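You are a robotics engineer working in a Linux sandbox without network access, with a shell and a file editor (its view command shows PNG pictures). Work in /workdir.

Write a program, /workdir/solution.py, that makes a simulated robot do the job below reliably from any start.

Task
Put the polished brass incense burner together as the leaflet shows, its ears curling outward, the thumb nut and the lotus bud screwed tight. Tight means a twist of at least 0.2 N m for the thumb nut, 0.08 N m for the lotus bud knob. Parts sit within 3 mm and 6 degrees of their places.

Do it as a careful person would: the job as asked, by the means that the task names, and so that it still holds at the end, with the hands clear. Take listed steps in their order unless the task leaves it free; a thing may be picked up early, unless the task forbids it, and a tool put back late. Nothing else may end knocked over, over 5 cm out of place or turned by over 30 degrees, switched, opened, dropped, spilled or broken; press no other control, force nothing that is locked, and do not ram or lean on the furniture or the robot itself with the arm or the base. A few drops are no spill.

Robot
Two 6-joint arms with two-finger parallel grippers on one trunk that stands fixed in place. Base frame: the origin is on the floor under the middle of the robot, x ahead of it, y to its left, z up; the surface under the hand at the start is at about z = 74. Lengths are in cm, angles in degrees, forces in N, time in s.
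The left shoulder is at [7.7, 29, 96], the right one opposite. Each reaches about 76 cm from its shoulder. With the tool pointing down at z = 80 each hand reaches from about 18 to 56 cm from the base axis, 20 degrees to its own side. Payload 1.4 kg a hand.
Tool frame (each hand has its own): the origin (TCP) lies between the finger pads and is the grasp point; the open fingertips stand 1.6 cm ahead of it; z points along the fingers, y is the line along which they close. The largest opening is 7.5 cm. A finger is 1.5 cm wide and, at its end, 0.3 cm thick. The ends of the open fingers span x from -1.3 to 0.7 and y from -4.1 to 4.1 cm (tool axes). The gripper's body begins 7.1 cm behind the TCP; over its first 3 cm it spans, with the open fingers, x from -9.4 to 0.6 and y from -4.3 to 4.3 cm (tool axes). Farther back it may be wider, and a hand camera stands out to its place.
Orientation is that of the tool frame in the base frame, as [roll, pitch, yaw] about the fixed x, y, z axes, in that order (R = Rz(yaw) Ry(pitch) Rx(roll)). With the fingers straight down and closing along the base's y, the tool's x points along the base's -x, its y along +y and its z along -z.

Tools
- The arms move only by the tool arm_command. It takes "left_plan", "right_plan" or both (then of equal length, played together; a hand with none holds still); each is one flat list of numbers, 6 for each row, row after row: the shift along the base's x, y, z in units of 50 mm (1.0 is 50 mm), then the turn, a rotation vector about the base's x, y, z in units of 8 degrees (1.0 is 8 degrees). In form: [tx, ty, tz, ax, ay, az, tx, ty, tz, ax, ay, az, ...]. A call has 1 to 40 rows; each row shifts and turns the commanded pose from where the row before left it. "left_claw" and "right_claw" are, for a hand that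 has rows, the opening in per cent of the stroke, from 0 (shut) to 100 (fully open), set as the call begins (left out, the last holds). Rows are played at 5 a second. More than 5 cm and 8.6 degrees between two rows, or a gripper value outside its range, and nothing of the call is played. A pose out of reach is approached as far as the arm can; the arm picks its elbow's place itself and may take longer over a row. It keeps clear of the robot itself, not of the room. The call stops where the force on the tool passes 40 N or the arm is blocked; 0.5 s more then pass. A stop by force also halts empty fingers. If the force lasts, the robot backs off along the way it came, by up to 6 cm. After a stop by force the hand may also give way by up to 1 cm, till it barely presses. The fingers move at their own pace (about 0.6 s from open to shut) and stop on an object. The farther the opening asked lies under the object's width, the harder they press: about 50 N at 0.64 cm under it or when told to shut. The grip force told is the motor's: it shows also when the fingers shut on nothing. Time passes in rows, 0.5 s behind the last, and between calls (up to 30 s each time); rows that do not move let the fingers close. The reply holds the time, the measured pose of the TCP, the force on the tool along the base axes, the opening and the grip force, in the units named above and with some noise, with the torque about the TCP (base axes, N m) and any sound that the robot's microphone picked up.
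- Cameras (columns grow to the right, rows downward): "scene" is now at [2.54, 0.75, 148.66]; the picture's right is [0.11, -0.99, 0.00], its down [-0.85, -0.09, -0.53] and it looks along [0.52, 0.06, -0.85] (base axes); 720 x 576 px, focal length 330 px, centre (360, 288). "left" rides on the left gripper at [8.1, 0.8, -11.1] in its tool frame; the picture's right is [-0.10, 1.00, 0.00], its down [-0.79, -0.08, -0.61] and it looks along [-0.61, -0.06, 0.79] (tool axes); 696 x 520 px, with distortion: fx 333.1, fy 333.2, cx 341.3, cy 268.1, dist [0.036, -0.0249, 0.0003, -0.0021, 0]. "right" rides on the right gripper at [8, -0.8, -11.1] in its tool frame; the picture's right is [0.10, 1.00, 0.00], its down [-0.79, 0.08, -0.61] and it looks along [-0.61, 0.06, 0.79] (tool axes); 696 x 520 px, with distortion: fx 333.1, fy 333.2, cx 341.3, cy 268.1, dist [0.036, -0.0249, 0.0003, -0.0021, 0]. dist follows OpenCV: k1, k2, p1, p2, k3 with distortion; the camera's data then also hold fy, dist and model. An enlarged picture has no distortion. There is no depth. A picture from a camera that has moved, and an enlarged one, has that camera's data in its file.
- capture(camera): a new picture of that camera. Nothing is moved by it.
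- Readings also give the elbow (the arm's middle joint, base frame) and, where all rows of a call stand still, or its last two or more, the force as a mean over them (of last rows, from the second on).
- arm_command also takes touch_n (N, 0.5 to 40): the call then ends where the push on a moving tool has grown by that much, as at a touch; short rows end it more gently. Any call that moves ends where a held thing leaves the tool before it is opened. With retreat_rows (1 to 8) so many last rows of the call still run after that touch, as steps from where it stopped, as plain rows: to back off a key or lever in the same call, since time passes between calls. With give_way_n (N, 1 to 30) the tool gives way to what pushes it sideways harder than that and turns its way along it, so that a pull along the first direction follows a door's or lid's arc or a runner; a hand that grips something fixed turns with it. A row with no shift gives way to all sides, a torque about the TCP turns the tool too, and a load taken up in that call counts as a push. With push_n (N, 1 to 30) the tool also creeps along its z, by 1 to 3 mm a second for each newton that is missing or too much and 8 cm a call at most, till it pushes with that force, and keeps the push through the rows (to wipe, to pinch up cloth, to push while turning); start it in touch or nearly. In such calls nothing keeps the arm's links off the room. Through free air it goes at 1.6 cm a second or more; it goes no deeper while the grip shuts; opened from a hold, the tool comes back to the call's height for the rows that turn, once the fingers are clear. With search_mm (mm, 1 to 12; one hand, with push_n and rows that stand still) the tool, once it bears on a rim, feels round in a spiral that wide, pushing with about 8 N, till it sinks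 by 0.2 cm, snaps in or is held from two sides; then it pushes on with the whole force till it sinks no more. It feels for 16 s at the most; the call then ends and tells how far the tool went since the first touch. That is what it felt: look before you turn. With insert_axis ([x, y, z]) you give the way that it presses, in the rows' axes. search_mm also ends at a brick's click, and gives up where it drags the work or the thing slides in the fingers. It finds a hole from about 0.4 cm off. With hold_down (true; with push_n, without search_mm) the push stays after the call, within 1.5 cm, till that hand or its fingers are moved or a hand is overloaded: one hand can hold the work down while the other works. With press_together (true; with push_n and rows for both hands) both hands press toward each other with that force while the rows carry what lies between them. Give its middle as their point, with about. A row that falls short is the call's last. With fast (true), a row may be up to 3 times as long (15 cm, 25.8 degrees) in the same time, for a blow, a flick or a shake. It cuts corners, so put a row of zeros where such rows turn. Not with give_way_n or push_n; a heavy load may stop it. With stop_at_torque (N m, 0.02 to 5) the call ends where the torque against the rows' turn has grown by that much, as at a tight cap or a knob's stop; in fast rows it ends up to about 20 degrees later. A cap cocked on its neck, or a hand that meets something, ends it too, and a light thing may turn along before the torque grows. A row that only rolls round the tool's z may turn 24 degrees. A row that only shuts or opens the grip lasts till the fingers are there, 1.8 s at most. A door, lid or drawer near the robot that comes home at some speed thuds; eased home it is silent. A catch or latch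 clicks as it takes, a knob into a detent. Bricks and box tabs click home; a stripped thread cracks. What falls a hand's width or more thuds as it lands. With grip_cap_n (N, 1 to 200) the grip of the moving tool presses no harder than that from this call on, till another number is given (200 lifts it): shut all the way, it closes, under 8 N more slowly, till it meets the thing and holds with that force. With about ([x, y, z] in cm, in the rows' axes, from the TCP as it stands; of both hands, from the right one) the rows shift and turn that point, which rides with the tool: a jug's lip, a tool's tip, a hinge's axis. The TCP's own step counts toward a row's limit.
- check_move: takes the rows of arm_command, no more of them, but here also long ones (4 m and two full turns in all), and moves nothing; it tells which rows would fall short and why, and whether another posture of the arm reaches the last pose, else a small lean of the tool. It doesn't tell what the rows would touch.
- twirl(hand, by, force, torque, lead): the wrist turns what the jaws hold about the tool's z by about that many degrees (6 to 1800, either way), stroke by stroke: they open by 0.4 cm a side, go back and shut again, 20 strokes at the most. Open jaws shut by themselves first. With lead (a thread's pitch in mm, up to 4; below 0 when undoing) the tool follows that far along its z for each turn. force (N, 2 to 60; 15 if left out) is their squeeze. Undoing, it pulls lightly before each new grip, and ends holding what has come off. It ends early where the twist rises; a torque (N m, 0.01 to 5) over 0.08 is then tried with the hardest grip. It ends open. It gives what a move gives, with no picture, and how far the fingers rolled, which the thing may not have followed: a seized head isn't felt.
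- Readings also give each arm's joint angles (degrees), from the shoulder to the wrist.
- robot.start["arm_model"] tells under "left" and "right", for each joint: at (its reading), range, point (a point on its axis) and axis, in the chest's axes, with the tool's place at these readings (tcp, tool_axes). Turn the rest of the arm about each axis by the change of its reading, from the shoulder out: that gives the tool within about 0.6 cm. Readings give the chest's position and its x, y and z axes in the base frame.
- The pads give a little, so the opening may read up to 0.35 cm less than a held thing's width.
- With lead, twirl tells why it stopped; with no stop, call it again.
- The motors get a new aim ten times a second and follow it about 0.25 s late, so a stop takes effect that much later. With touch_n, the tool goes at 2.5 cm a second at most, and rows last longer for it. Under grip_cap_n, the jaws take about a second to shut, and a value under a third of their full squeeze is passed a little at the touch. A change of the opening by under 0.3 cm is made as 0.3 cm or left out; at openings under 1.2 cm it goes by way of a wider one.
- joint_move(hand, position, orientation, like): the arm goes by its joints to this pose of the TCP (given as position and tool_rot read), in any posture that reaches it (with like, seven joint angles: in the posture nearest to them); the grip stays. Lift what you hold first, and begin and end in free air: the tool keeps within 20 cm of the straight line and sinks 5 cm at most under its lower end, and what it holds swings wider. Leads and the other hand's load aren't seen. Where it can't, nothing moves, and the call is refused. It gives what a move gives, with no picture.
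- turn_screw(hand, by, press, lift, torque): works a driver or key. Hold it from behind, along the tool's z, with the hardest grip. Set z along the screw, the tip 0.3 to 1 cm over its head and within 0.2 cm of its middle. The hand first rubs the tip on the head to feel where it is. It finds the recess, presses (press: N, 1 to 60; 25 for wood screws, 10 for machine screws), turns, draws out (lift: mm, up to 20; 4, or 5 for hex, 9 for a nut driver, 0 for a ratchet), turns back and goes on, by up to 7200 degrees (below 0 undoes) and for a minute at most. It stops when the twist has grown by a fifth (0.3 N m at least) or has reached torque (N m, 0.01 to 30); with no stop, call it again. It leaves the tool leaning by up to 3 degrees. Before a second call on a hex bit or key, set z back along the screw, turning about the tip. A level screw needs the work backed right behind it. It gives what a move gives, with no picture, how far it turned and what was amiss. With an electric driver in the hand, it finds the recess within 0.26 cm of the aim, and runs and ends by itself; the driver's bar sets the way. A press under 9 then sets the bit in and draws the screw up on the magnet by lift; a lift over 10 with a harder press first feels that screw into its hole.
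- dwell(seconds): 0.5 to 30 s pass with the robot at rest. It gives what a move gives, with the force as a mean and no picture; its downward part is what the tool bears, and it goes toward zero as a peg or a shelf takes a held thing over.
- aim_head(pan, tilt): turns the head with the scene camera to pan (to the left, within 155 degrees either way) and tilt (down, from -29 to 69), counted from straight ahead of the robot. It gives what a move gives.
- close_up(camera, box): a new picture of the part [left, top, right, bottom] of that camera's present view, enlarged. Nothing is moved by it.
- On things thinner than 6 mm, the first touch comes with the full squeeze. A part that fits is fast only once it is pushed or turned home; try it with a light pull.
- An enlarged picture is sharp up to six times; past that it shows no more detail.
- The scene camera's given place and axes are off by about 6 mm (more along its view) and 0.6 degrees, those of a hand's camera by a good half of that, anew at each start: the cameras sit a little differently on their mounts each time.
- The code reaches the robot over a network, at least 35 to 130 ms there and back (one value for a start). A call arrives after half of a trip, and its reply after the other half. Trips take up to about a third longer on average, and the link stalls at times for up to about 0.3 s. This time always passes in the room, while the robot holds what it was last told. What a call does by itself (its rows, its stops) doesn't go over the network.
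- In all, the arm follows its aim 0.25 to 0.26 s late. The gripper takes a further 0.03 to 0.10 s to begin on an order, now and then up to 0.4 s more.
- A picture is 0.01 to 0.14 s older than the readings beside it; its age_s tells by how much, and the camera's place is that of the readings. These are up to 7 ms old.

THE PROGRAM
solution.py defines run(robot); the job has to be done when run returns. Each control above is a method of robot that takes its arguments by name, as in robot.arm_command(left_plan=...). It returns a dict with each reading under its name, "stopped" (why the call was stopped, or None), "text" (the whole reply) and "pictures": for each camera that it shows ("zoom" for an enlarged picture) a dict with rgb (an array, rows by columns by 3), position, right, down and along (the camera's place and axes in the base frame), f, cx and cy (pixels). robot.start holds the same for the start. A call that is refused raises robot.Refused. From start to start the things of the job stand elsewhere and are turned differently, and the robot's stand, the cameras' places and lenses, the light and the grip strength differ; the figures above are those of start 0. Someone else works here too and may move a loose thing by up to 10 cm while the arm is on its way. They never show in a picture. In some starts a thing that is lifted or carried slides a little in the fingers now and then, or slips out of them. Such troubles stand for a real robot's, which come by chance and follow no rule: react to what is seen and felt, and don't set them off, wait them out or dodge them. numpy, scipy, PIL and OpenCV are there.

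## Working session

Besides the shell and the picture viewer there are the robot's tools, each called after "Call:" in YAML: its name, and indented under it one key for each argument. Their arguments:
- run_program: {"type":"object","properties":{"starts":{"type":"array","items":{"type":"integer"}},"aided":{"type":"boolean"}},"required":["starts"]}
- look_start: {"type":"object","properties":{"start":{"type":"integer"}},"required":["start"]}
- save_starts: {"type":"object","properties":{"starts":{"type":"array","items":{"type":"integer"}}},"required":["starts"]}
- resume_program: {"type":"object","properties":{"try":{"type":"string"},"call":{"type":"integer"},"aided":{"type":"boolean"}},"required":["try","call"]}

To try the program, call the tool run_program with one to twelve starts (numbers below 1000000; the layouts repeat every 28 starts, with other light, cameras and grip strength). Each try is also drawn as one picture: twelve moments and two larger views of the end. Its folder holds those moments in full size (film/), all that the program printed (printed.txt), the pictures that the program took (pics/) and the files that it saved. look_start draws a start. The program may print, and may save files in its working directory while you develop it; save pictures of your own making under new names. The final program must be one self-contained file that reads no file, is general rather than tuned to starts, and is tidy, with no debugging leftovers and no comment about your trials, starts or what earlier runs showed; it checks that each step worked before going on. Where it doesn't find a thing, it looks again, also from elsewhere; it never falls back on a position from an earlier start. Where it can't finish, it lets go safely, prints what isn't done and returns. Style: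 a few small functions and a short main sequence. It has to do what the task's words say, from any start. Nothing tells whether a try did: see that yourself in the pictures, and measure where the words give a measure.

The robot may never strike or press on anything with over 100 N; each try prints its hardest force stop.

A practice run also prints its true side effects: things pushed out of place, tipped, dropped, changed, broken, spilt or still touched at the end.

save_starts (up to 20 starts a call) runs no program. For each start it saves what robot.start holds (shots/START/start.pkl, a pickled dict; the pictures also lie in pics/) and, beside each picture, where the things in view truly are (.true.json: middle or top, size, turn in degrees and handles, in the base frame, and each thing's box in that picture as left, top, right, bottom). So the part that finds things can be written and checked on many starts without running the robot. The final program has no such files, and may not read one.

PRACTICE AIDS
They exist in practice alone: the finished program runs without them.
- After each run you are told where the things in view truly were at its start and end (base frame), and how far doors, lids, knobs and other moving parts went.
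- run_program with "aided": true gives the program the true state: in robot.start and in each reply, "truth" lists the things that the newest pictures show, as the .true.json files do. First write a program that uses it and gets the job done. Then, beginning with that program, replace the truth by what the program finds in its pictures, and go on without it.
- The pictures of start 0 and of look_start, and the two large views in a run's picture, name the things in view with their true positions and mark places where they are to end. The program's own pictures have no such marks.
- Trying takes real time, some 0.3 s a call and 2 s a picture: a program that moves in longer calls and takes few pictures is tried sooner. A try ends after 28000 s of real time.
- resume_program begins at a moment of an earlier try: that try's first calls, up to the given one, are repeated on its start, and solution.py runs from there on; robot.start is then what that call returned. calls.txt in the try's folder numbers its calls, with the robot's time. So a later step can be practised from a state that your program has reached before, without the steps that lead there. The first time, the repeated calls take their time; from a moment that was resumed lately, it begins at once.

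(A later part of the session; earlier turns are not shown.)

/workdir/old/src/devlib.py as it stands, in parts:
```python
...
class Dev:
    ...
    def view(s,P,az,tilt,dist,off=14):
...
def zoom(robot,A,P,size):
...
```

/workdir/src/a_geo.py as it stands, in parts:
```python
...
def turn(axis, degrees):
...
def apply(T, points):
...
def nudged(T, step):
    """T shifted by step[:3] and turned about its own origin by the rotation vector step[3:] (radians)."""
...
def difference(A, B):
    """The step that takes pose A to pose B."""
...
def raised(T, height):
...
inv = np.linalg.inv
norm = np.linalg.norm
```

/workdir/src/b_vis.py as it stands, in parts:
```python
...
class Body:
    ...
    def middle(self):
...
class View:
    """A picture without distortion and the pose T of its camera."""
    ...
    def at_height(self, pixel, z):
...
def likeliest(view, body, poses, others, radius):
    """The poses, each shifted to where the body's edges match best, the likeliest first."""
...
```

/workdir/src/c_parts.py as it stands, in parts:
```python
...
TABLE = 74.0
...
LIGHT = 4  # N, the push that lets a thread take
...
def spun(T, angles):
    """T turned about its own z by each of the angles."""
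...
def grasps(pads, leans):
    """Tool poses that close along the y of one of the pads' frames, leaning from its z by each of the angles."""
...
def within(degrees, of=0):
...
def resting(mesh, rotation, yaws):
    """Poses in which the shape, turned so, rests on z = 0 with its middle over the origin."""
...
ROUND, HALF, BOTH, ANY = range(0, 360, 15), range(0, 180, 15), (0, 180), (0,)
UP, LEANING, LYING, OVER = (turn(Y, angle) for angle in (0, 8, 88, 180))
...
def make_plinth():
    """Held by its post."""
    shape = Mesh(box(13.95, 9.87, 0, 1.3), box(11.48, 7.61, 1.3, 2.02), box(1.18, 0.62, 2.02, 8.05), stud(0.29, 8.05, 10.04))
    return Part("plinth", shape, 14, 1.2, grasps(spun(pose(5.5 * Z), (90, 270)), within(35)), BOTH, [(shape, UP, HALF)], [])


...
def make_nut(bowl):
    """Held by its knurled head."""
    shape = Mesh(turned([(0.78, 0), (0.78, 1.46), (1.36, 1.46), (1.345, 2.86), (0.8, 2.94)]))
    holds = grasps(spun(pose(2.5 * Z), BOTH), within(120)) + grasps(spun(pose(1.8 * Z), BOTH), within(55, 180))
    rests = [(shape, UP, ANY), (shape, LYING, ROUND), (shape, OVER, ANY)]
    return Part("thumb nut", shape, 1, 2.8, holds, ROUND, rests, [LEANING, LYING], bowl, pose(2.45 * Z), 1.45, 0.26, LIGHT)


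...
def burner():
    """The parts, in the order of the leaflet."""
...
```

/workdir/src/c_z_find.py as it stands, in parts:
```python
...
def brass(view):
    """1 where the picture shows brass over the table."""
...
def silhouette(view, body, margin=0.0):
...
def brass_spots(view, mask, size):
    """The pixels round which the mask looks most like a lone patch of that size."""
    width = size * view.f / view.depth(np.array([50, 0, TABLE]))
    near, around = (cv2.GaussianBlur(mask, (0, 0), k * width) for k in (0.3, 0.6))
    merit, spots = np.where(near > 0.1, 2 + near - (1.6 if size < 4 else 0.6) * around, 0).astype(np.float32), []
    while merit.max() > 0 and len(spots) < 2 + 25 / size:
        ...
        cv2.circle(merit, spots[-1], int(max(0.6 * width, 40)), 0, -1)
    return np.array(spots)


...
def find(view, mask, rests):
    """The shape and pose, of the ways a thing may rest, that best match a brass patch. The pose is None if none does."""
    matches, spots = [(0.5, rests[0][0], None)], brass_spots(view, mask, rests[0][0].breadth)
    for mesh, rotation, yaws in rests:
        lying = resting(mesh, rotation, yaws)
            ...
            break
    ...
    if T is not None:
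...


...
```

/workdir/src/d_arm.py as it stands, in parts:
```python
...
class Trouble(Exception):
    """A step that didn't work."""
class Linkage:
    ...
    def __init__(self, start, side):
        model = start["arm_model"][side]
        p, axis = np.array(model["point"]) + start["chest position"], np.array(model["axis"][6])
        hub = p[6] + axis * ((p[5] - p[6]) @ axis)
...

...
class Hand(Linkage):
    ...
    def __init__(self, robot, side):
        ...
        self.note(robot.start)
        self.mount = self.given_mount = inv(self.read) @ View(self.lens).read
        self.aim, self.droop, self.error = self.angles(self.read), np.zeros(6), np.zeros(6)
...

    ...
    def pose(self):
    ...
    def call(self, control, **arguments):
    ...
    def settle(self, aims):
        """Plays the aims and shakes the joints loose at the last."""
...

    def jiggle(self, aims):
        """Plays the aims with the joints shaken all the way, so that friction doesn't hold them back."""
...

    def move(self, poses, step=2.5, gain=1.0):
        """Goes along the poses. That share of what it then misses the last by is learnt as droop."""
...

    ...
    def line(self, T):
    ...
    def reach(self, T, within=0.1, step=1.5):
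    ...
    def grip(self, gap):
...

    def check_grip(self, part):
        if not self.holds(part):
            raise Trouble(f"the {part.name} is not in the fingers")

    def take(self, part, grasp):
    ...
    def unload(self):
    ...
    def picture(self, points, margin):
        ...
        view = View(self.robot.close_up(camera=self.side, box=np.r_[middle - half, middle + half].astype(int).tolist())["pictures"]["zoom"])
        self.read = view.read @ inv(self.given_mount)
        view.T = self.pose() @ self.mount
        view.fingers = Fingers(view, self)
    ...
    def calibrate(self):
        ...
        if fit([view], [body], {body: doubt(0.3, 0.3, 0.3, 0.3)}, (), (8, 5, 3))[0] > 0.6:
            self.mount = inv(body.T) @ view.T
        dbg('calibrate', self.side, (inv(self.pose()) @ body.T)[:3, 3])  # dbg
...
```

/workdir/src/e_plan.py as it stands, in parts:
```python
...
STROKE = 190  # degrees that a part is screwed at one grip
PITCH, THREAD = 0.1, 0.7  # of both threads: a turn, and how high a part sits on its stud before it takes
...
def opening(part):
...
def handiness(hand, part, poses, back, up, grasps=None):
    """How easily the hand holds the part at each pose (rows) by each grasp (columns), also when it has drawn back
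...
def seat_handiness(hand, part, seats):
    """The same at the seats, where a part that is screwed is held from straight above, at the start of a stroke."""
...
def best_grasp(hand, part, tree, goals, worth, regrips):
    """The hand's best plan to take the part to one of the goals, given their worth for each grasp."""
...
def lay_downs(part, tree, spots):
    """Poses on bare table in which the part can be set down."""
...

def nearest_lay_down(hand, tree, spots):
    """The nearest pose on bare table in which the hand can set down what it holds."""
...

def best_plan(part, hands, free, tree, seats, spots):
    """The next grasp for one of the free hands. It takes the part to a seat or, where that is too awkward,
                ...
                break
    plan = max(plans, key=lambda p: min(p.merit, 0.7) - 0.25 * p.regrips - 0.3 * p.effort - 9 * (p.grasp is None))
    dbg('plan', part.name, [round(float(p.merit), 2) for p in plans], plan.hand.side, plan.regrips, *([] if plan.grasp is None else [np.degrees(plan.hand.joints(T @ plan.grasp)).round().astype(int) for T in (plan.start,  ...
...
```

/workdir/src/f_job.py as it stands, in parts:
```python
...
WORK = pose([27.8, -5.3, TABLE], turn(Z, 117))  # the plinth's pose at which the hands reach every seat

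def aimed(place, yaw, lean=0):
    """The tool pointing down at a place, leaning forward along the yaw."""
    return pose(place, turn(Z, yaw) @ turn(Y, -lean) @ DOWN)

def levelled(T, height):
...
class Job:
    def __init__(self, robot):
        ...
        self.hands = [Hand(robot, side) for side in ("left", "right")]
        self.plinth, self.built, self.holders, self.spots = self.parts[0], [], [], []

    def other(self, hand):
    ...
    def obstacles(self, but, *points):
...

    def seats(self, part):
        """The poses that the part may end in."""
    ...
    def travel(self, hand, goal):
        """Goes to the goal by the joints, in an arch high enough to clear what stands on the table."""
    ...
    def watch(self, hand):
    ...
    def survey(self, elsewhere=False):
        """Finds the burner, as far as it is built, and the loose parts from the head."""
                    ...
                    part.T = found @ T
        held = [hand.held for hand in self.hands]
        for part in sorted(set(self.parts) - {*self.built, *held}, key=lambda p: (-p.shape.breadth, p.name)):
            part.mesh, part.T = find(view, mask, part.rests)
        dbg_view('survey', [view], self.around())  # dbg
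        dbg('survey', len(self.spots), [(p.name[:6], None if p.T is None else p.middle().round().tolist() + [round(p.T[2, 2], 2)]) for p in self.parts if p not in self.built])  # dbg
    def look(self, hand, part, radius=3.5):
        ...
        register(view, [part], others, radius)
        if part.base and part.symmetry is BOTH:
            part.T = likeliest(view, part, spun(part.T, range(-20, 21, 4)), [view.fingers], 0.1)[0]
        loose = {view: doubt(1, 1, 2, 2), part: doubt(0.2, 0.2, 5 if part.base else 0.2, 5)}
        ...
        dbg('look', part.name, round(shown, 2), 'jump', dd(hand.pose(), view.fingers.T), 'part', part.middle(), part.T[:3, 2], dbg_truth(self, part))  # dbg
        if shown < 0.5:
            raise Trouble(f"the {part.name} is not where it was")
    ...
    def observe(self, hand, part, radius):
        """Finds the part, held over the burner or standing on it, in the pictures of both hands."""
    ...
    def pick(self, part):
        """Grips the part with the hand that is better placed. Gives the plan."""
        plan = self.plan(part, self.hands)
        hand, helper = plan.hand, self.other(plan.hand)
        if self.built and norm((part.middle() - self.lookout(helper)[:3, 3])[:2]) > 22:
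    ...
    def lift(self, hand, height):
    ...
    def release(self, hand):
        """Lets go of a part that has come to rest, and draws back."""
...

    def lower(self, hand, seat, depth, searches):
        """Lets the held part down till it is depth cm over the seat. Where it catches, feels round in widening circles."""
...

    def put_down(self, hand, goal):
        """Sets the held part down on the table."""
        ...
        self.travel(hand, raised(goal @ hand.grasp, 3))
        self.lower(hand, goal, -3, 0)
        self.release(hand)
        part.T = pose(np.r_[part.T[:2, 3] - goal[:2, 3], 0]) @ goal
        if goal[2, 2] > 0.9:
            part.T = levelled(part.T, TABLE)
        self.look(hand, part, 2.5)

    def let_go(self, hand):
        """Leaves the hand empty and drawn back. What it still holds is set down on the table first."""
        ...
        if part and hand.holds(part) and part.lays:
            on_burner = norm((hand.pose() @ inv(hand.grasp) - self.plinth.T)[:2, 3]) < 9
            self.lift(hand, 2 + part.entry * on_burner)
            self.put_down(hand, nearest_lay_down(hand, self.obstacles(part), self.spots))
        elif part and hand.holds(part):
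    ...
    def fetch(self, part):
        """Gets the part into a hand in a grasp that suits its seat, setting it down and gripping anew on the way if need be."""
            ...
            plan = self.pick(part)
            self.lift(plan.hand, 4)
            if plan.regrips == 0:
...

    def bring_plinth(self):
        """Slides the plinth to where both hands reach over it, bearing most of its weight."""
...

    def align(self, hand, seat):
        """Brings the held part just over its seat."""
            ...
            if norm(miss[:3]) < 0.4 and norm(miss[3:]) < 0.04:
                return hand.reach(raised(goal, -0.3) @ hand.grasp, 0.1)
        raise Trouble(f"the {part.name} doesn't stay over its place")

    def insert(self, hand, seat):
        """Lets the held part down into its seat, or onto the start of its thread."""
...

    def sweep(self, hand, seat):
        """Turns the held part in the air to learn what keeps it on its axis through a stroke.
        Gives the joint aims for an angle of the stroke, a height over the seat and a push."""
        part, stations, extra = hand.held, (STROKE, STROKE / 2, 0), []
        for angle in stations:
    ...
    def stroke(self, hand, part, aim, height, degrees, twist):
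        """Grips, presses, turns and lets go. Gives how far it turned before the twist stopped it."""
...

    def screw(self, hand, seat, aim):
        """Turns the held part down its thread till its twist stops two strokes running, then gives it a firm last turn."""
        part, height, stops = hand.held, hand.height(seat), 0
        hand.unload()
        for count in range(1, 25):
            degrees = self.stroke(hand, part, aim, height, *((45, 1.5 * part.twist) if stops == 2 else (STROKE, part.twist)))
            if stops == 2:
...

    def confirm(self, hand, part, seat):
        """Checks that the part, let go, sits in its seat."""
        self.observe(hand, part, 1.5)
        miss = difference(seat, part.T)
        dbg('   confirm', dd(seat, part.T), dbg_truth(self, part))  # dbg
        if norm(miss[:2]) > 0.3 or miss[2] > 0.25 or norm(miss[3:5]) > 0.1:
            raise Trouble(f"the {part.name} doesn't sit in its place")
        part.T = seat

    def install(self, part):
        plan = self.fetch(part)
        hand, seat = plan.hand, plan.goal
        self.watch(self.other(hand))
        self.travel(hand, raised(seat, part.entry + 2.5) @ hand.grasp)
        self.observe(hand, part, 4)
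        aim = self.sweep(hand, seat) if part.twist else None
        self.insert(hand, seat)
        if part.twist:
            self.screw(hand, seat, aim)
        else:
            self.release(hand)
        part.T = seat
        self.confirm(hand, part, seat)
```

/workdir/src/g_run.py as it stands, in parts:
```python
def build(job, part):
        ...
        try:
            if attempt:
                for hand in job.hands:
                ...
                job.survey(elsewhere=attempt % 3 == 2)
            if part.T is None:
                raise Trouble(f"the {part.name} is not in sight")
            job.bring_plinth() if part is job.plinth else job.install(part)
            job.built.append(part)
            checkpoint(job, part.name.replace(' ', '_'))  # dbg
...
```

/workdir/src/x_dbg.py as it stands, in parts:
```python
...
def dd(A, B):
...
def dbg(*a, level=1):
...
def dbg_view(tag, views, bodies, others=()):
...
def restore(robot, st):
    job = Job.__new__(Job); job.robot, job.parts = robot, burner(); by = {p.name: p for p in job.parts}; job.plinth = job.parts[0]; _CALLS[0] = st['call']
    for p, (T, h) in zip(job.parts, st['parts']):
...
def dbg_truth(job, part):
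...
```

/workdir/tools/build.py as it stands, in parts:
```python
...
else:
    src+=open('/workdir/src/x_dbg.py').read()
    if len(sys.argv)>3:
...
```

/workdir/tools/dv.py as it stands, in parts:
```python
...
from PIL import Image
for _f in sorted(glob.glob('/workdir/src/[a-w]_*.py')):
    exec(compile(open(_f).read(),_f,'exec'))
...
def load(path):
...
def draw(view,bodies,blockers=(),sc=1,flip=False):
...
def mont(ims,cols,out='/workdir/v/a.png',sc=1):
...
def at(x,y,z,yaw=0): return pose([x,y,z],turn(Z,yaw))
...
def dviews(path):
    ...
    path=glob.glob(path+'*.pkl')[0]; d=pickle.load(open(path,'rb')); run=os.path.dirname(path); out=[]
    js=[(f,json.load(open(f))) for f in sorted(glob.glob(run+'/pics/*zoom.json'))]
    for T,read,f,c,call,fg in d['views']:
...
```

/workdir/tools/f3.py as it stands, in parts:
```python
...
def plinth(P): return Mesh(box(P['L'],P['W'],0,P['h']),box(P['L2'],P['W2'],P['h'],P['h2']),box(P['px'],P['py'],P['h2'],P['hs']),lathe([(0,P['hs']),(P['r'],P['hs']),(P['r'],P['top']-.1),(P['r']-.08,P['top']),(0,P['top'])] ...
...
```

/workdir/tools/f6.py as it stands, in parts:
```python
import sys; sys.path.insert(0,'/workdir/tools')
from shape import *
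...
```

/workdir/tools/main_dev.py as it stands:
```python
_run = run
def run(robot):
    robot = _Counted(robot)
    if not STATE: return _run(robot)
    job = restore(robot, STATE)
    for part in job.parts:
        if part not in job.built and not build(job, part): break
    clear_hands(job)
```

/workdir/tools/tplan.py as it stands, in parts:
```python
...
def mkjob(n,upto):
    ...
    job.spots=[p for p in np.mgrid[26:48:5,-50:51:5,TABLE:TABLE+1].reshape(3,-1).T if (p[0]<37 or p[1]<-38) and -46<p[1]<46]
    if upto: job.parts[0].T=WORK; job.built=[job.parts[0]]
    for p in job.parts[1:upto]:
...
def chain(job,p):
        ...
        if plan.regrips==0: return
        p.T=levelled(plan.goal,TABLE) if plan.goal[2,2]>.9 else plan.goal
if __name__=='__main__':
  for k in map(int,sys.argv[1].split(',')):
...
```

```bash
cd /workdir; python3 - <<'EOF'
def sub(f,a,b):
    s=open('/workdir/src/'+f).read(); assert s.count(a)==1,(f,a,s.count(a)); open('/workdir/src/'+f,'w').write(s.replace(a,b))
def between(f,a,b,new):
    s=open('/workdir/src/'+f).read(); i=s.index(a); j=s.index(b,i) if b else len(s); open('/workdir/src/'+f,'w').write(s[:i]+new+s[j:])
sub('d_arm.py',"self.mount = self.given_mount = inv","self.mount = inv")
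sub('d_arm.py',"        self.read = view.read @ inv(self.given_mount)\n","")
between('d_arm.py',"    def jiggle(","    def move(","")
sub('d_arm.py','''    def check_grip(self, part):
''','''    def check_grip(self, part):
        if not self.holds(part):
            self.call("dwell", seconds=1)
''')
sub('c_parts.py',"within(35)), BOTH,","within(35)), ANY,")
sub('c_z_find.py','''    matches, spots = [(0.5, rests[0][0], None)], brass_spots(view, mask, rests[0][0].breadth)
''','''    spots = [spot for spot in brass_spots(view, mask, rests[0][0].breadth) if view.at_height(spot, TABLE + 3)[0] < 68]
    matches = [(0.5, rests[0][0], None)]
''')
sub('c_z_find.py',"    return np.array(spots)\n","    return np.array(spots).reshape(-1, 2)\n")
# planner
between('e_plan.py',"def best_plan(","    plan = max(plans",'''def settable(part, poses):
    """Whether the part can go to its seat from each of the poses: a slot's direction shows only from above."""
    return (poses[..., 2, 2] > 0.8) | (part.symmetry is not BOTH)


def best_plan(part, hands, free, tree, seats, spots):
    """The next grasp for one of the free hands. It takes the part to a seat or, where that is too awkward,
    to a place on the table from which either hand gets it there with the fewest new grips."""
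    worth = {hand: seat_handiness(hand, part, seats) for hand in hands}
    plans = [best_grasp(hand, part, tree, seats, worth[hand] * settable(part, part.T), 0) for hand in free]
    places = lay_downs(part, tree, spots)
    if max(plan.merit for plan in plans) < 0.45 and len(places):
        holds = {hand: handiness(hand, part, places, 5.5, 0) for hand in hands}
        for regrips in (1, 2, 3):
            value = np.max([np.minimum(holds[hand], worth[hand].max(0)).max(1) for hand in hands], axis=0)
            value *= settable(part, places) | (regrips > 1)
            worth = {hand: np.minimum(holds[hand], value[:, None]) for hand in hands}
            plans += [best_grasp(hand, part, tree, places, worth[hand], regrips) for hand in free]
            if max(plan.merit for plan in plans) > 0.6:
                break
''')
f='f_job.py'
sub(f,'''

def aimed(''','''TRIES = [np.zeros(6)] + [np.r_[r * turn(Z, 60 * k + 180 * r) @ X, 0, 0, 0.05 * (k % 3 - 1)] for r in (0.17, 0.33) for k in range(6)]


def aimed(''')
sub(f,"self.parts[0], [], [], []","self.parts[0], [], [], []\n        self.placed = None  # the hand and the seat, once the part in work has been let go on the burner")
between(f,"        held = [hand.held","        dbg_view('survey'",'''        loose = [part for part in self.parts if part not in self.built]
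        for part in sorted(loose, key=lambda p: (-max(p.shape.breadth, 3), p is loose[0])):
            mesh, T = find(view, mask, part.rests)
            if T is not None or not self.on_burner(part.T):
                part.mesh, part.T = mesh, T
''')
sub(f,"    def seats(self","""    def on_burner(self, T):
        return bool(self.built) and T is not None and norm((T - self.plinth.T)[:2, 3]) < 9 and T[2, 3] > TABLE + 1.5

    def seats(self""")
sub(f,'''        if part.base and part.symmetry is BOTH:
            part.T = likeliest(view, part, spun(part.T, range(-20, 21, 4)), [view.fingers], 0.1)[0]''','''        if part.symmetry is BOTH and settable(part, part.T):
            part.T = likeliest(view, part, spun(part.T, within(85)), [view.fingers], 0.1)[0]''')
sub(f,"if shown < 0.5:","if shown < 0.56:")
between(f,"    def lower(","    def put_down(",'''    def sink(self, hand, seat, depth):
        """Lets the held part straight down till it is depth cm over the seat, or till it catches. Gives its height."""
        above = hand.height(seat)
        while True:
            goal = max(above - 1.2, depth - 0.4)
            hand.move(hand.line(raised(seat, goal) @ hand.grasp), 0.25, gain=0)
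            before, above = above, hand.height(seat)
            dbg('   sink', round(goal, 2), dd(seat, hand.pose() @ inv(hand.grasp)), hand.gap)  # dbg
            if above < depth + 0.1 or above > goal + 0.5 or above > before - 0.2:
                return above

''')
sub(f,"self.lower(hand, goal, -3, 0)","self.sink(hand, goal, -3)")
sub(f,'''            on_burner = norm((hand.pose() @ inv(hand.grasp) - self.plinth.T)[:2, 3]) < 9
            self.lift(hand, 2 + part.entry * on_burner)
''','''            self.lift(hand, 2 + part.entry * self.on_burner(hand.pose() @ inv(hand.grasp)))
''')
sub(f,"self.lift(plan.hand, 4)","self.lift(plan.hand, 4 + part.entry * self.on_burner(part.T))")
between(f,"    def bring_plinth(","    def align(",'''    def plinth_miss(self):
        """How far the plinth is from its working place, as a share of what is allowed."""
        if self.plinth.T is None:
            raise Trouble("the plinth is not in sight")
        self.plinth.T = min(spun(levelled(self.plinth.T, TABLE), BOTH), key=lambda T: norm(difference(T, WORK)))
        return norm(difference(self.plinth.T, WORK) / [2.5, 2.5, 1, 1, 1, 0.2])

    def bring_plinth(self):
        """Slides the plinth to where both hands reach over it, bearing most of its weight."""
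        for _ in range(3):
            if self.plinth_miss() < 1:
                return
            hand, start = self.pick(self.plinth).hand, self.plinth.T
            for T in 2 * [pose([WORK[0, 3], *start[1:3, 3]], start[:3, :3])] + 2 * [WORK]:
                hand.move(hand.line(T @ hand.grasp), 1.2, gain=0)
            dbg('drag', dd(T @ hand.grasp, hand.pose()))  # dbg
            self.release(hand)
            self.survey()
        raise Trouble("the plinth doesn't get to where the hands reach over it")

''')
between(f,"    def insert(","    def sweep(",'''    def feel_in(self, hand, seat):
        """Lets the held part down into its seat, or onto the start of its thread. Where it catches, it is lifted a little
        and tried beside. A thread's mouth is shallow, so the top of the stud is felt for first."""
        part, depth, above = hand.held, 0, hand.held.entry
        if part.twist:
            beside = pose(0.45 * hand.pose()[:3, 1]) @ seat
            hand.reach(raised(beside, above + 0.35) @ hand.grasp, 0.1)
            above = self.sink(hand, beside, part.entry - 0.1)
            depth = THREAD + np.clip(above - part.entry, -0.3, 0.3)
        for step in TRIES:
            hand.reach(raised(nudged(seat, step), above + 0.35) @ hand.grasp, 0.08)
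            above = self.sink(hand, nudged(seat, step), depth)
            if above < depth + min(0.3, (part.entry - THREAD * (part.twist > 0)) / 2):
                return True
        return False

    def insert(self, hand, seat):
        part = hand.held
        for _ in range(3):
            self.align(hand, seat)
            if self.feel_in(hand, seat):
                self.observe(hand, part, 0.8)
                dbg('   seated', dd(seat, part.T), dbg_truth(self, part))  # dbg
                if (part.T - seat)[2, 3] < 0.35 + THREAD * (part.twist > 0):
                    return
            hand.move(hand.line(raised(seat, part.entry + 1.5) @ hand.grasp), 0.5, gain=0)
        raise Trouble(f"the {part.name} doesn't go in")

''')
sub(f,"                return hand.reach(raised(goal, -0.3) @ hand.grasp, 0.1)\n","                return\n")
sub(f,"    def sweep(self, hand, seat):","    def sweep(self, hand, part, seat):")
sub(f,"part, stations, extra = hand.held, (STROKE, STROKE / 2, 0), []","stations, extra = (STROKE, STROKE / 2, 0), []")
sub(f,"Turns the held part in the air to learn what keeps it on its axis through a stroke.","Turns the hand over the seat to learn what keeps it on the thread's axis through a stroke.")
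sub(f,"def screw(self, hand, seat, aim):","def screw(self, hand, part, seat, aim, height):")
sub(f,'''        part, height, stops = hand.held, hand.height(seat), 0
        hand.unload()
        for count in range(1, 25):
''','''        stops = 0
        for count in range(1, 25):
''')
between(f,"    def confirm(",None,'''    def confirm(self, hand, part, seat):
        """Checks that the part, let go, sits in its seat."""
        self.observe(hand, part, 1.5)
        miss = difference(seat, part.T)
        dbg('   confirm', dd(seat, part.T), dbg_truth(self, part))  # dbg
        if norm(miss[:2]) > 0.6 or miss[2] > 0.3 or norm(miss[3:5]) > 0.12:
            raise Trouble(f"the {part.name} doesn't sit in its place")
        part.T, self.placed = seat, None

    def approach(self, hand, part, seat):
        self.watch(self.other(hand))
        self.travel(hand, raised(seat, part.entry + 2.5) @ hand.grasp)
        self.observe(hand, part, 4)

    def install(self, part):
        plan = self.fetch(part)
        hand, seat = plan.hand, plan.goal
        self.approach(hand, part, seat)
        aim = self.sweep(hand, part, seat) if part.twist else None
        self.insert(hand, seat)
        self.placed, part.T = (hand, seat), seat
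        if part.twist:
            height = hand.height(seat)
            hand.unload()
            self.screw(hand, part, seat, aim, height)
        else:
            self.release(hand)
        self.confirm(hand, part, seat)

    def resume(self, part):
        """Goes on with a part that has been let go on the burner."""
        (hand, seat), self.placed = self.placed, None
        hand.grip(opening(part))
        self.approach(hand, part, seat)
        if part.twist and (part.T - seat)[2, 3] < THREAD - 0.15:
            self.placed, aim = (hand, seat), self.sweep(hand, part, seat)
            height = max(0, (part.T - seat)[2, 3])
            hand.settle([aim(0, height + up) for up in (1.8, 1.2, 0.6, 0)])
            self.screw(hand, part, seat, aim, height)
        self.confirm(hand, part, seat)
''')
between('g_run.py',"            if attempt:","            job.built.append",'''            for hand in job.hands if attempt else ():
                job.let_go(hand)
            if attempt and not job.placed:
                job.survey(elsewhere=attempt % 3 == 2)
            if part is job.plinth:
                job.bring_plinth()
            elif job.placed:
                job.resume(part)
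            else:
                job.install(part)
''')
sub(f,'''        plan = self.plan(part, self.hands)
        hand, helper''','''        if part.T is None:
            raise Trouble(f"the {part.name} is not in sight")
        plan = self.plan(part, self.hands)
        hand, helper''')
sub('x_dbg.py',"job.plinth = job.parts[0];","job.plinth = job.parts[0]; job.placed = None;")
EOF
cat > tools/ed.py <<'EOF'
def sub(f,a,b):
    s=open('/workdir/src/'+f).read(); assert s.count(a)==1,(f,a,s.count(a)); open('/workdir/src/'+f,'w').write(s.replace(a,b))
def between(f,a,b,new):
    s=open('/workdir/src/'+f).read(); i=s.index(a); j=s.index(b,i) if b else len(s); open('/workdir/src/'+f,'w').write(s[:i]+new+s[j:])
EOF
cat > tools/tfind.py <<'EOF'
"""tfind.py RUN/dNNN ... : reruns the head finder on a survey"""
import sys; sys.path.insert(0,'/workdir/tools')
from dv import *
def survey_view(path):
    path=glob.glob(path+'*.pkl')[0]; d=pickle.load(open(path,'rb')); run=os.path.dirname(path); T,read,f,c,call,_=d['views'][0]
    js=[(g,json.load(open(g))) for g in sorted(glob.glob(run+'/pics/*zoom.json'))]; js=[g for g,j in js if j['position'][2]>130]
    k=sorted(glob.glob(run+'/d*_survey.pkl')).index(path); ps=[]
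    for g in js[2*k:2*k+2]:
        p=json.load(open(g)); p['rgb']=np.array(Image.open(g[:-5]+'.png').convert('RGB')); ps.append(p)
    return View({**ps[0],'rgb':np.hstack([p['rgb'] for p in ps])}),dict(d['bodies'])
if __name__=='__main__':
  import builtins; ims=[]
  for a in sys.argv[2:]:
    v,b=survey_view(a); parts=burner(); n=int(sys.argv[1]); mask=brass(v); t=time.time(); print(a)
    for p in parts[:n]: p.T=b[p.name]; mask[silhouette(v,p,0.4)]=0
    builtins.dbg=lambda *a,level=1: print(a[1],end=' ')
    for p in sorted(parts[n:],key=lambda p:(-max(p.shape.breadth,3),p is parts[n])):
        p.mesh,p.T=find(v,mask,p.rests); print(p.name,None if p.T is None else (p.middle().round(),p.T[:3,2]))
    print(round(time.time()-t),'s'); ims.append(draw(v,[p for p in parts if p.T is not None]))
  mont(ims,1)
EOF
export OMP_NUM_THREADS=1; ls runs/022_start1/*survey.pkl; python3 tools/tfind.py 1 runs/022_start6/d013 runs/022_start6/d015;  python3 tools/tfind.py 3 $(ls runs/022_start1/*survey.pkl | sed -n 2p | cut -c1-20)
```

```text
runs/022_start1/ck_survey.pkl
runs/022_start1/d001_survey.pkl
runs/022_start1/d027_survey.pkl
runs/022_start1/d029_survey.pkl
runs/022_start1/d032_survey.pkl
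runs/022_start1/d034_survey.pkl
runs/022_start1/d036_survey.pkl
runs/022_start1/d037_survey.pkl
runs/022_start6/d013
[0.88 0.81 0.76] bowl (array([60., 29., 79.]), array([-0.01, -0.01,  1.  ]))
[0.91 0.9  0.9 ] lid (array([ 42., -23.,  78.]), array([ 0.01, -0.  ,  1.  ]))
[0.66 0.56 0.5 ] stem (array([30.,  6., 77.]), array([-0.91,  0.41, -0.04]))
[0.93 0.77 0.62] thumb nut (array([ 50., -33.,  76.]), array([-0.01, -0.01,  1.  ]))
[0.87 0.86 0.85] first ear (array([ 57., -20.,  78.]), array([0.01, 0.04, 1.  ]))
[0.86 0.86 0.85] second ear (array([ 57., -30.,  78.]), array([ 0.02, -0.06,  1.  ]))
[0.92 0.91 0.5 ] lotus bud (array([ 46., -35.,  76.]), array([0.42, 0.91, 0.02]))
8 s
runs/022_start6/d015
[0.9  0.79 0.77] bowl (array([60., 29., 79.]), array([-0.01, -0.01,  1.  ]))
[0.91 0.9  0.9 ] lid (array([ 42., -23.,  78.]), array([ 0.01, -0.  ,  1.  ]))
[0.58 0.53 0.5 ] stem (array([30.,  6., 77.]), array([-0.92,  0.4 , -0.01]))
[0.92 0.73 0.71] thumb nut (array([ 50., -33.,  76.]), array([ 0., -0.,  1.]))
[0.88 0.87 0.87] first ear (array([ 57., -20.,  78.]), array([0.01, 0.04, 1.  ]))
[0.87 0.87 0.87] second ear (array([ 57., -30.,  78.]), array([ 0.02, -0.06,  1.  ]))
[0.92 0.92 0.5 ] lotus bud (array([ 46., -35.,  76.]), array([0.42, 0.91, 0.02]))
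8 s
runs/022_start1/d001
[0.94 0.94 0.54] lid (array([45., -7., 77.]), array([0.01, 0.01, 1.  ]))
[0.89 0.89 0.89] first ear (array([ 58., -17.,  78.]), array([ 0.  , -0.04,  1.  ]))
[0.85 0.85 0.85] second ear (array([58., -8., 78.]), array([-0.  ,  0.06,  1.  ]))
[0.84 0.66 0.51] lotus bud (array([ 42., -16.,  76.]), array([0.52, 0.85, 0.04]))
[0.95 0.66 0.5 ] thumb nut (array([ 51., -20.,  76.]), array([-0.01,  0.01,  1.  ]))
5 s
```

```bash
cd /workdir; export OMP_NUM_THREADS=1; python3 - <<'EOF'
import sys; sys.path.insert(0,'/workdir/tools')
from tplan import *
job=mkjob(2,3); p=job.parts[3]; print(p.T.round(2))
tree=job.obstacles(p); seats=job.seats(p); places=lay_downs(p,tree,job.spots)
lean=np.array([*within(120)]*2+[*within(55,180)]*2)
for h in job.hands:
    st=np.array(spun(p.T,p.symmetry)); f=handiness(h,p,st,5.5,0).max(0)
    H=handiness(h,p,places,5.5,0); ly=places[:,2,2]<.5
    print(h.side,'pick',[(int(a),round(float(m),1)) for a,m in zip(lean,f) if m>0])
    print('  lying',[(int(a),round(float(m),1)) for a,m in zip(lean,H[ly].max(0)) if m>0])
    print('  up',[(int(a)) for a,m in zip(lean,H[~ly].max(0)) if m>0])
EOF
```

```text
[[ -0.98  -0.21   0.05  46.17]
 [ -0.21   0.98  -0.04 -32.4 ]
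 [ -0.04  -0.05  -1.    77.33]
 [  0.     0.     0.     1.  ]]
left pick []
  lying [(-120, 1.2), (-115, 1.2), (-110, 1.2), (-105, 1.2), (-100, 1.2), (-95, 1.2), (-90, 1.2), (-85, 1.2), (-80, 1.2), (-75, 1.2), (-70, 1.2), (-65, 1.2), (-60, 1.2), (-55, 1.2), (-50, 1.1), (45, 1.2), (50, 1.2), (55, 1.2), (60, 1.2), (65, 1.2), (70, 1.2), (75, 1.2), (80, 1.2), (85, 1.2), (90, 1.2), (95, 1.2), (100, 1.2), (105, 1.2), (110, 1.2), (115, 1.2), (120, 1.2), (225, 0.2), (230, 1.2), (235, 1.2), (125, 1.2), (130, 0.2)]
  up [-60, -55, -50, -45, -40, -35, -30, -25, -20, -15, -10, -5, 0, 5, 10, 15, 20, 25, 30, 35, 40, -40, -35, -30, -25, -20, -15, -10, -5, 0, 5, 10, 15, 20, 25, 30, 35, 40, 45, 50, 55]
right pick [(135, 0.4), (140, 1.0), (145, 1.0), (150, 1.0), (155, 1.0), (160, 1.1), (165, 1.2), (170, 1.2), (175, 1.2), (180, 1.2), (185, 1.2), (190, 1.2), (195, 1.2), (200, 0.9), (205, 0.8), (210, 0.7), (215, 0.7), (220, 0.5), (135, 0.4), (140, 1.0), (145, 1.0), (150, 1.0), (155, 1.0), (160, 1.0), (165, 1.1), (170, 1.2), (175, 1.2), (180, 1.2), (185, 1.2), (190, 1.2), (195, 1.2), (200, 0.9), (205, 0.8), (210, 0.7), (215, 0.7), (220, 0.5)]
  lying [(-120, 1.2), (-115, 1.2), (-110, 1.2), (-105, 1.2), (-100, 1.2), (-95, 1.2), (-90, 1.2), (-85, 1.2), (-80, 1.2), (-75, 1.2), (-70, 1.2), (-65, 1.2), (-60, 1.2), (-55, 1.2), (-50, 1.1), (45, 1.2), (50, 1.2), (55, 1.2), (60, 1.2), (65, 1.2), (70, 1.2), (75, 1.2), (80, 1.2), (85, 1.2), (90, 1.2), (95, 1.2), (100, 1.2), (105, 1.2), (110, 1.2), (115, 1.2), (120, 1.2), (225, 0.2), (230, 1.2), (235, 1.2), (125, 1.2), (130, 0.2)]
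  up [-60, -55, -50, -45, -40, -35, -30, -25, -20, -15, -10, -5, 0, 5, 10, 15, 20, 25, 30, 35, 40, -40, -35, -30, -25, -20, -15, -10, -5, 0, 5, 10, 15, 20, 25, 30, 35, 40, 45, 50, 55]
```

```bash
cd /workdir; export OMP_NUM_THREADS=1; python3 - <<'EOF'
import sys; sys.path.insert(0,'/workdir/tools')
from ed import *
sub('c_parts.py',"rests, [LEANING, LYING], bowl, pose(2.45 * Z), 1.45, 0.26, LIGHT)","rests, [LEANING, LYING, turn(Y, 112)],\n                bowl, pose(2.45 * Z), 1.45, 0.26, LIGHT)")
sub('e_plan.py',"def nearest_lay_down(",'''def settled(part, T):
    """The pose that the part comes to rest in when it is let go on the table at T."""
    rests = [R for mesh, rotation, _ in part.rests if mesh is part.shape for R in resting(mesh, rotation, range(0, 360, 5))]
    return pose([*apply(T, part.shape.middle)[:2], TABLE]) @ min(rests, key=lambda R: norm((R - T)[:3, :3]))


def nearest_lay_down(''')
sub('f_job.py','''        part.T = pose(np.r_[part.T[:2, 3] - goal[:2, 3], 0]) @ goal
        if goal[2, 2] > 0.9:
            part.T = levelled(part.T, TABLE)
''','''        part.T = settled(part, part.T)
''')
s=open('tools/tplan.py').read().replace("p.T=levelled(plan.goal,TABLE) if plan.goal[2,2]>.9 else plan.goal","p.T=settled(p,plan.goal)"); open('tools/tplan.py','w').write(s)
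EOF
python3 tools/tplan.py 3 2,5; python3 tools/tplan.py 0 0,2,6,7,11 | cut -c1-150; python3 - <<'EOF'
import sys; sys.path.insert(0,'/workdir/tools')
from tplan import *
for yaw in (0,90,200):
    job=mkjob(6,1); p=job.parts[1]; p.T=pose([33,8,74])@resting(p.shape,turn(Y,81),[yaw])[0]; chain(job,p)
EOF
```

```text
2 [ 46. -32.  76.] [ 0. -0. -1.] plan thumb nut [-1.0, -1.0, -1.0, -1.0, -1.0, -1.0, -1.0, 0.99] right 3 [  4  31 118  -6  25  28] [ 0 50 85 74  0  0] [ 32. -30.  76.] [-0.9  0.  -0.4]
    6.0s
plan thumb nut [-1.0, -1.0, -1.0, -1.0, -1.0, 1.2] right 2 [ 0 39 99 59  0  0] [-33  50  76  69  -8  26] [ 37. -46.  75.] [-0.5  0.9  0. ]
    5.8s
plan thumb nut [-1.0, -1.0, -1.0, 1.2] right 1 [-17  22 131  -2  25  36] [-35  51  92  70 -28  36] [ 31. -35.  74.] [-0.   0.1  1. ]
    4.9s
plan thumb nut [-1.0, 0.65] right 0 [  -2   16  128   37    0 -102] [ 56  18  99  63   0 -91] [28. -5. 82.] [0. 0. 1.]
5 [ 53. -21.  76.] [ 0. -0.  1.] plan thumb nut [-1.0, 0.16, -1.0, 1.2] right 1 [10 39 93 14 -4 -4] [-21  30 117 -10   0  -1] [ 46. -45.  74.] [-0.1  0.   1. ]
    6.4s
plan thumb nut [-1.0, 0.65] right 0 [ -15   45   78   57    0 -100] [ 56  18  99  63   0 -91] [28. -5. 82.] [0. 0. 1.]
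0 [53.  8. 79.] [0. 0. 1.] plan plinth [0.18, -1.0] left 0 [-24  60  41  64  -1  -5] [-59  40  77  62 -15 -86] [28. -5. 74.] [0. 0. 1.]
2 [53.  6. 79.] [0. 0. 1.] plan plinth [0.18, -1.0] left 0 [-27  64  34  68  -4 -16] [-59  40  77  62 -15 -85] [28. -5. 74.] [0. 0. 1.]
6 [51.  3. 79.] [-0. -0.  1.] plan plinth [0.18, -1.0] left 0 [-32  63  34  72 -10 -40] [-59  40  77  62 -15 -85] [28. -5. 74.] [0. 0. 1.]
7 [50. 16. 79.] [ 0. -0.  1.] plan plinth [1.2, -1.0] left 0 [-16  57  46  73  -3 -29] [-54  41  76  62  -5 -81] [28. -5. 74.] [0. 0. 1.]
11 [54.  3. 79.] [-0. -0.  1.] plan plinth [-1.0, -1.0] left 0
    the plinth can't be reached
plan stem [-1.0, -1.0, 0.5, -1.0, 1.2, 1.2] left 1 [-22  59  63  77  33  -4] [-67  63  57   5   3   2] [ 31. -30.  74.] [0. 0. 1.]
    12.5s
plan stem [1.2, 1.2] right 0 [  10   12  128   40    0 -100] [ 53  31  93  56   0 -34] [28. -5. 76.] [0. 0. 1.]
plan stem [-1.0, -1.0, 1.2, -1.0] left 1 [-17  39  97  48  52  57] [-28  44  96  73 -12  18] [26. 25. 74.] [0. 0. 1.]
    10.6s
plan stem [1.19, 1.2] left 0 [-21   7 133  37   4  59] [-59  45  69  62   0   4] [28. -5. 76.] [0. 0. 1.]
plan stem [-1.0, -1.0, 0.08, -1.0, 1.2, 1.2] left 2 [-38  31  99  47  -5 -58] [-34  33  96  46   3  26] [37.  8. 77.] [-0.5  0.9  0.2]
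    11.5s
plan stem [-1.0, -1.0, 1.2, 0.07] left 1 [-15  31 109  25  43  25] [-13  48  99  72 -25  28] [26. 35. 74.] [0. 0. 1.]
    11.0s
plan stem [1.2, 0.29] left 0 [  6   5 135  39   5  86] [-59  45  69  62   0   4] [28. -5. 76.] [0. 0. 1.]
```

```bash
cd /workdir; export OMP_NUM_THREADS=1; sed -i 's/^    if upto: job.parts\[0\].T=WORK/    job.plinth_miss()\n&/' tools/tplan.py; python3 tools/tplan.py 0 | cut -c1-120; python3 tools/build.py dev tools/main_dev.py
```

```text
0 [53.  8. 79.] [0. 0. 1.] plan plinth [0.18, -1.0] left 0 [-25  60  41  64  -1  -5] [-59  40  77  62 -15 -86] [28. -5. 
1 [54. 14. 79.] [0. 0. 1.] plan plinth [0.23, -1.0] left 0 [-18  64  32  77  -7 -44] [-56  40  77  62 -10 -83] [28. -5. 
2 [53.  6. 79.] [0. 0. 1.] plan plinth [0.18, -1.0] left 0 [-28  64  34  68  -4 -16] [-59  40  77  62 -15 -85] [28. -5. 
3 [52. 18. 79.] [0. 0. 1.] plan plinth [0.84, -1.0] left 0 [-13  60  40  75  -2 -22] [-54  41  76  62  -5 -81] [28. -5. 
4 [51. 15. 79.] [0. 0. 1.] plan plinth [1.11, -1.0] left 0 [-16  59  43  74  -2 -30] [-54  41  76  62  -5 -81] [28. -5. 
5 [52.  8. 79.] [0. 0. 1.] plan plinth [0.22, -1.0] left 0 [-25  65  31  76  -6 -38] [-56  40  77  62 -10 -83] [28. -5. 
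6 [51.  3. 79.] [0. 0. 1.] plan plinth [0.18, -1.0] left 0 [-31  63  35  71 -10 -40] [-59  40  77  62 -15 -85] [28. -5. 
7 [50. 16. 79.] [0. 0. 1.] plan plinth [1.2, -1.0] left 0 [-16  56  47  72  -2 -28] [-54  41  76  62  -5 -81] [28. -5. 7
8 [53.  2. 79.] [0. 0. 1.] plan plinth [-1.0, -1.0] left 0
    the plinth can't be reached
9 [54.  9. 79.] [0. 0. 1.] plan plinth [0.18, -1.0] left 0 [-23  64  34  69  -5 -20] [-59  40  77  62 -15 -85] [28. -5. 
10 [53. 14. 79.] [0. 0. 1.] plan plinth [0.72, -1.0] left 0 [-19  60  40  70  -3 -16] [-56  40  77  62 -10 -83] [28. -5.
11 [54.  3. 79.] [0. 0. 1.] plan plinth [-1.0, -1.0] left 0
    the plinth can't be reached
```

```bash
cd /workdir; export OMP_NUM_THREADS=1; python3 - <<'EOF'
import sys; sys.path.insert(0,'/workdir/tools')
from ed import *
sub('c_parts.py',"14, 1.2, grasps(spun(pose(5.5 * Z), (90, 270)), within(35))","14, 0.9, grasps(spun(pose(5.5 * Z), range(0, 360, 90)), within(40))")
EOF
python3 tools/tplan.py 0 | cut -c1-120; python3 - <<'EOF'
import sys; sys.path.insert(0,'/workdir/tools')
from tplan import *
import builtins,json
print([t['yaw'] for n in range(14) for t in [t for f in glob.glob(f'shots/{n}/pics/*scene*true.json') for t in json.load(open(f))] if 'plinth' in t['name']])
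builtins.dbg=lambda *a,level=1: print((a[2],a[3][0]),end=' ')
for xy in ((54,2),(52,16),(58,8),(45,-5)):
  print(xy,end=': ')
  for yaw in range(30,210,20):
    job=mkjob(6,0); p=job.parts[0]; p.T=at(*xy,74,yaw); job.plinth_miss()
    try: job.plan(p,job.hands)
    except Trouble: pass
  print()
EOF
```

```text
0 [53.  8. 79.] [0. 0. 1.] plan plinth [0.18, 1.2] right 0 [ 35  63  41  42 -22 -29] [ 35  22 112  39 -40 -79] [28. -5. 
1 [54. 14. 79.] [0. 0. 1.] plan plinth [1.2, -1.0] left 0 [-19  59  43  68  11  44] [-58  36  84  45   1   5] [28. -5. 7
2 [53.  6. 79.] [0. 0. 1.] plan plinth [0.53, 1.2] right 0 [ 32  62  43  46 -28 -40] [ 35  22 112  39 -40 -80] [28. -5. 
3 [52. 18. 79.] [0. 0. 1.] plan plinth [1.2, -1.0] left 0 [-18  57  47  74   4  64] [-59  45  69  61   0   4] [28. -5. 7
4 [51. 15. 79.] [0. 0. 1.] plan plinth [1.2, -1.0] left 0 [-21  57  47  73   4  56] [-59  45  69  61   0   4] [28. -5. 7
5 [52.  8. 79.] [0. 0. 1.] plan plinth [1.2, -1.0] left 0 [-26  60  41  70  12  50] [-58  36  84  45   1   5] [28. -5. 7
6 [51.  3. 79.] [0. 0. 1.] plan plinth [1.2, 1.03] left 0 [-30  59  43  65  15  49] [-58  33  91  36   2   5] [28. -5. 7
7 [50. 16. 79.] [0. 0. 1.] plan plinth [1.2, -1.0] left 0 [-21  54  51  72   4  57] [-59  45  69  61   0   4] [28. -5. 7
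8 [53.  2. 79.] [0. 0. 1.] plan plinth [-1.0, 1.2] right 0 [ 31  62  40  54 -18 -34] [ 40  21 110  41 -29 -75] [28. -5. 
9 [54.  9. 79.] [0. 0. 1.] plan plinth [0.66, -1.0] left 0 [-18  62  39  71  29  72] [-58  27 104  19   3   5] [28. -5. 
10 [53. 14. 79.] [0. 0. 1.] plan plinth [1.2, -1.0] left 0 [-17  57  46  72  19  75] [-58  33  91  36   2   5] [28. -5. 
11 [54.  3. 79.] [0. 0. 1.] plan plinth [0.66, 0.27] left 0 [-25  63  37  63  25  53] [-58  27 104  19   3   5] [28. -5.Traceback (most recent call last):
  File "<stdin>", line 4, in <module>
TypeError: string indices must be integers, not 'str'
```

```bash
cd /workdir; export OMP_NUM_THREADS=1; python3 - <<'EOF'
import sys; sys.path.insert(0,'/workdir/tools')
from tplan import *
import builtins
print([round(np.degrees(np.arctan2(*pickle.load(open(f'cache/parts{n}.pkl','rb'))[0][1::-1,0]))%180) for n in range(12)])
builtins.dbg=lambda *a,level=1: print(max(a[2]),a[3][0],end=' | ')
for xy in ((54,2),(52,16),(58,8),(45,-5)):
  print(xy,end=': ')
  for yaw in range(30,210,20):
    job=mkjob(6,0); p=job.parts[0]; p.T=at(*xy,74,yaw); job.plinth_miss()
    for b in job.parts[1:]: b.T=None
    try: job.plan(p,job.hands)
    except Trouble: pass
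  print()
EOF
```

```text
[71, 117, 79, 98, 103, 103, 100, 103, 69, 87, 87, 98]
(54, 2): 1.2 r | 1.2 r | 1.2 r | 0.71 r | 0.88 l | 0.96 l | 0.96 l | 0.96 l | 1.09 l | 
(52, 16): 0.81 l | 0.8 l | 1.2 l | 1.2 l | 1.2 l | 1.2 l | 1.2 l | 1.2 l | 1.2 l | 
(58, 8): 0.24 r | -1.0 l | -1.0 l | -1.0 l | 0.66 l | 0.85 l | 0.96 l | 0.96 l | 0.66 l | 
(45, -5): 1.2 r | 1.2 r | 1.2 r | 1.2 r | 1.2 r | 1.2 r | 1.2 r | 1.2 r | 1.2 r | 
```

```bash
cd /workdir; python3 tools/build.py dev tools/main_dev.py
cat > tools/summ.sh <<'EOF'
# summ.sh RUN : short digest of each start's log
for d in /workdir/runs/$1_start*; do echo "== $d $(tail -1 $d/printed.txt)"; grep -E 'CHECKPOINT|TROUBLE' $d/log.txt | sed -E 's/^\[([0-9]+) [0-9]+s\] CHECKPOINT ([a-z_]+).*/\2@\1/; s/^\[([0-9]+) [0-9]+s\] TROUBLE (.{0,60}).*/<<\1 \2>>/' | tr '\n' ' '; echo; done
EOF
```

```text
(no output)
```

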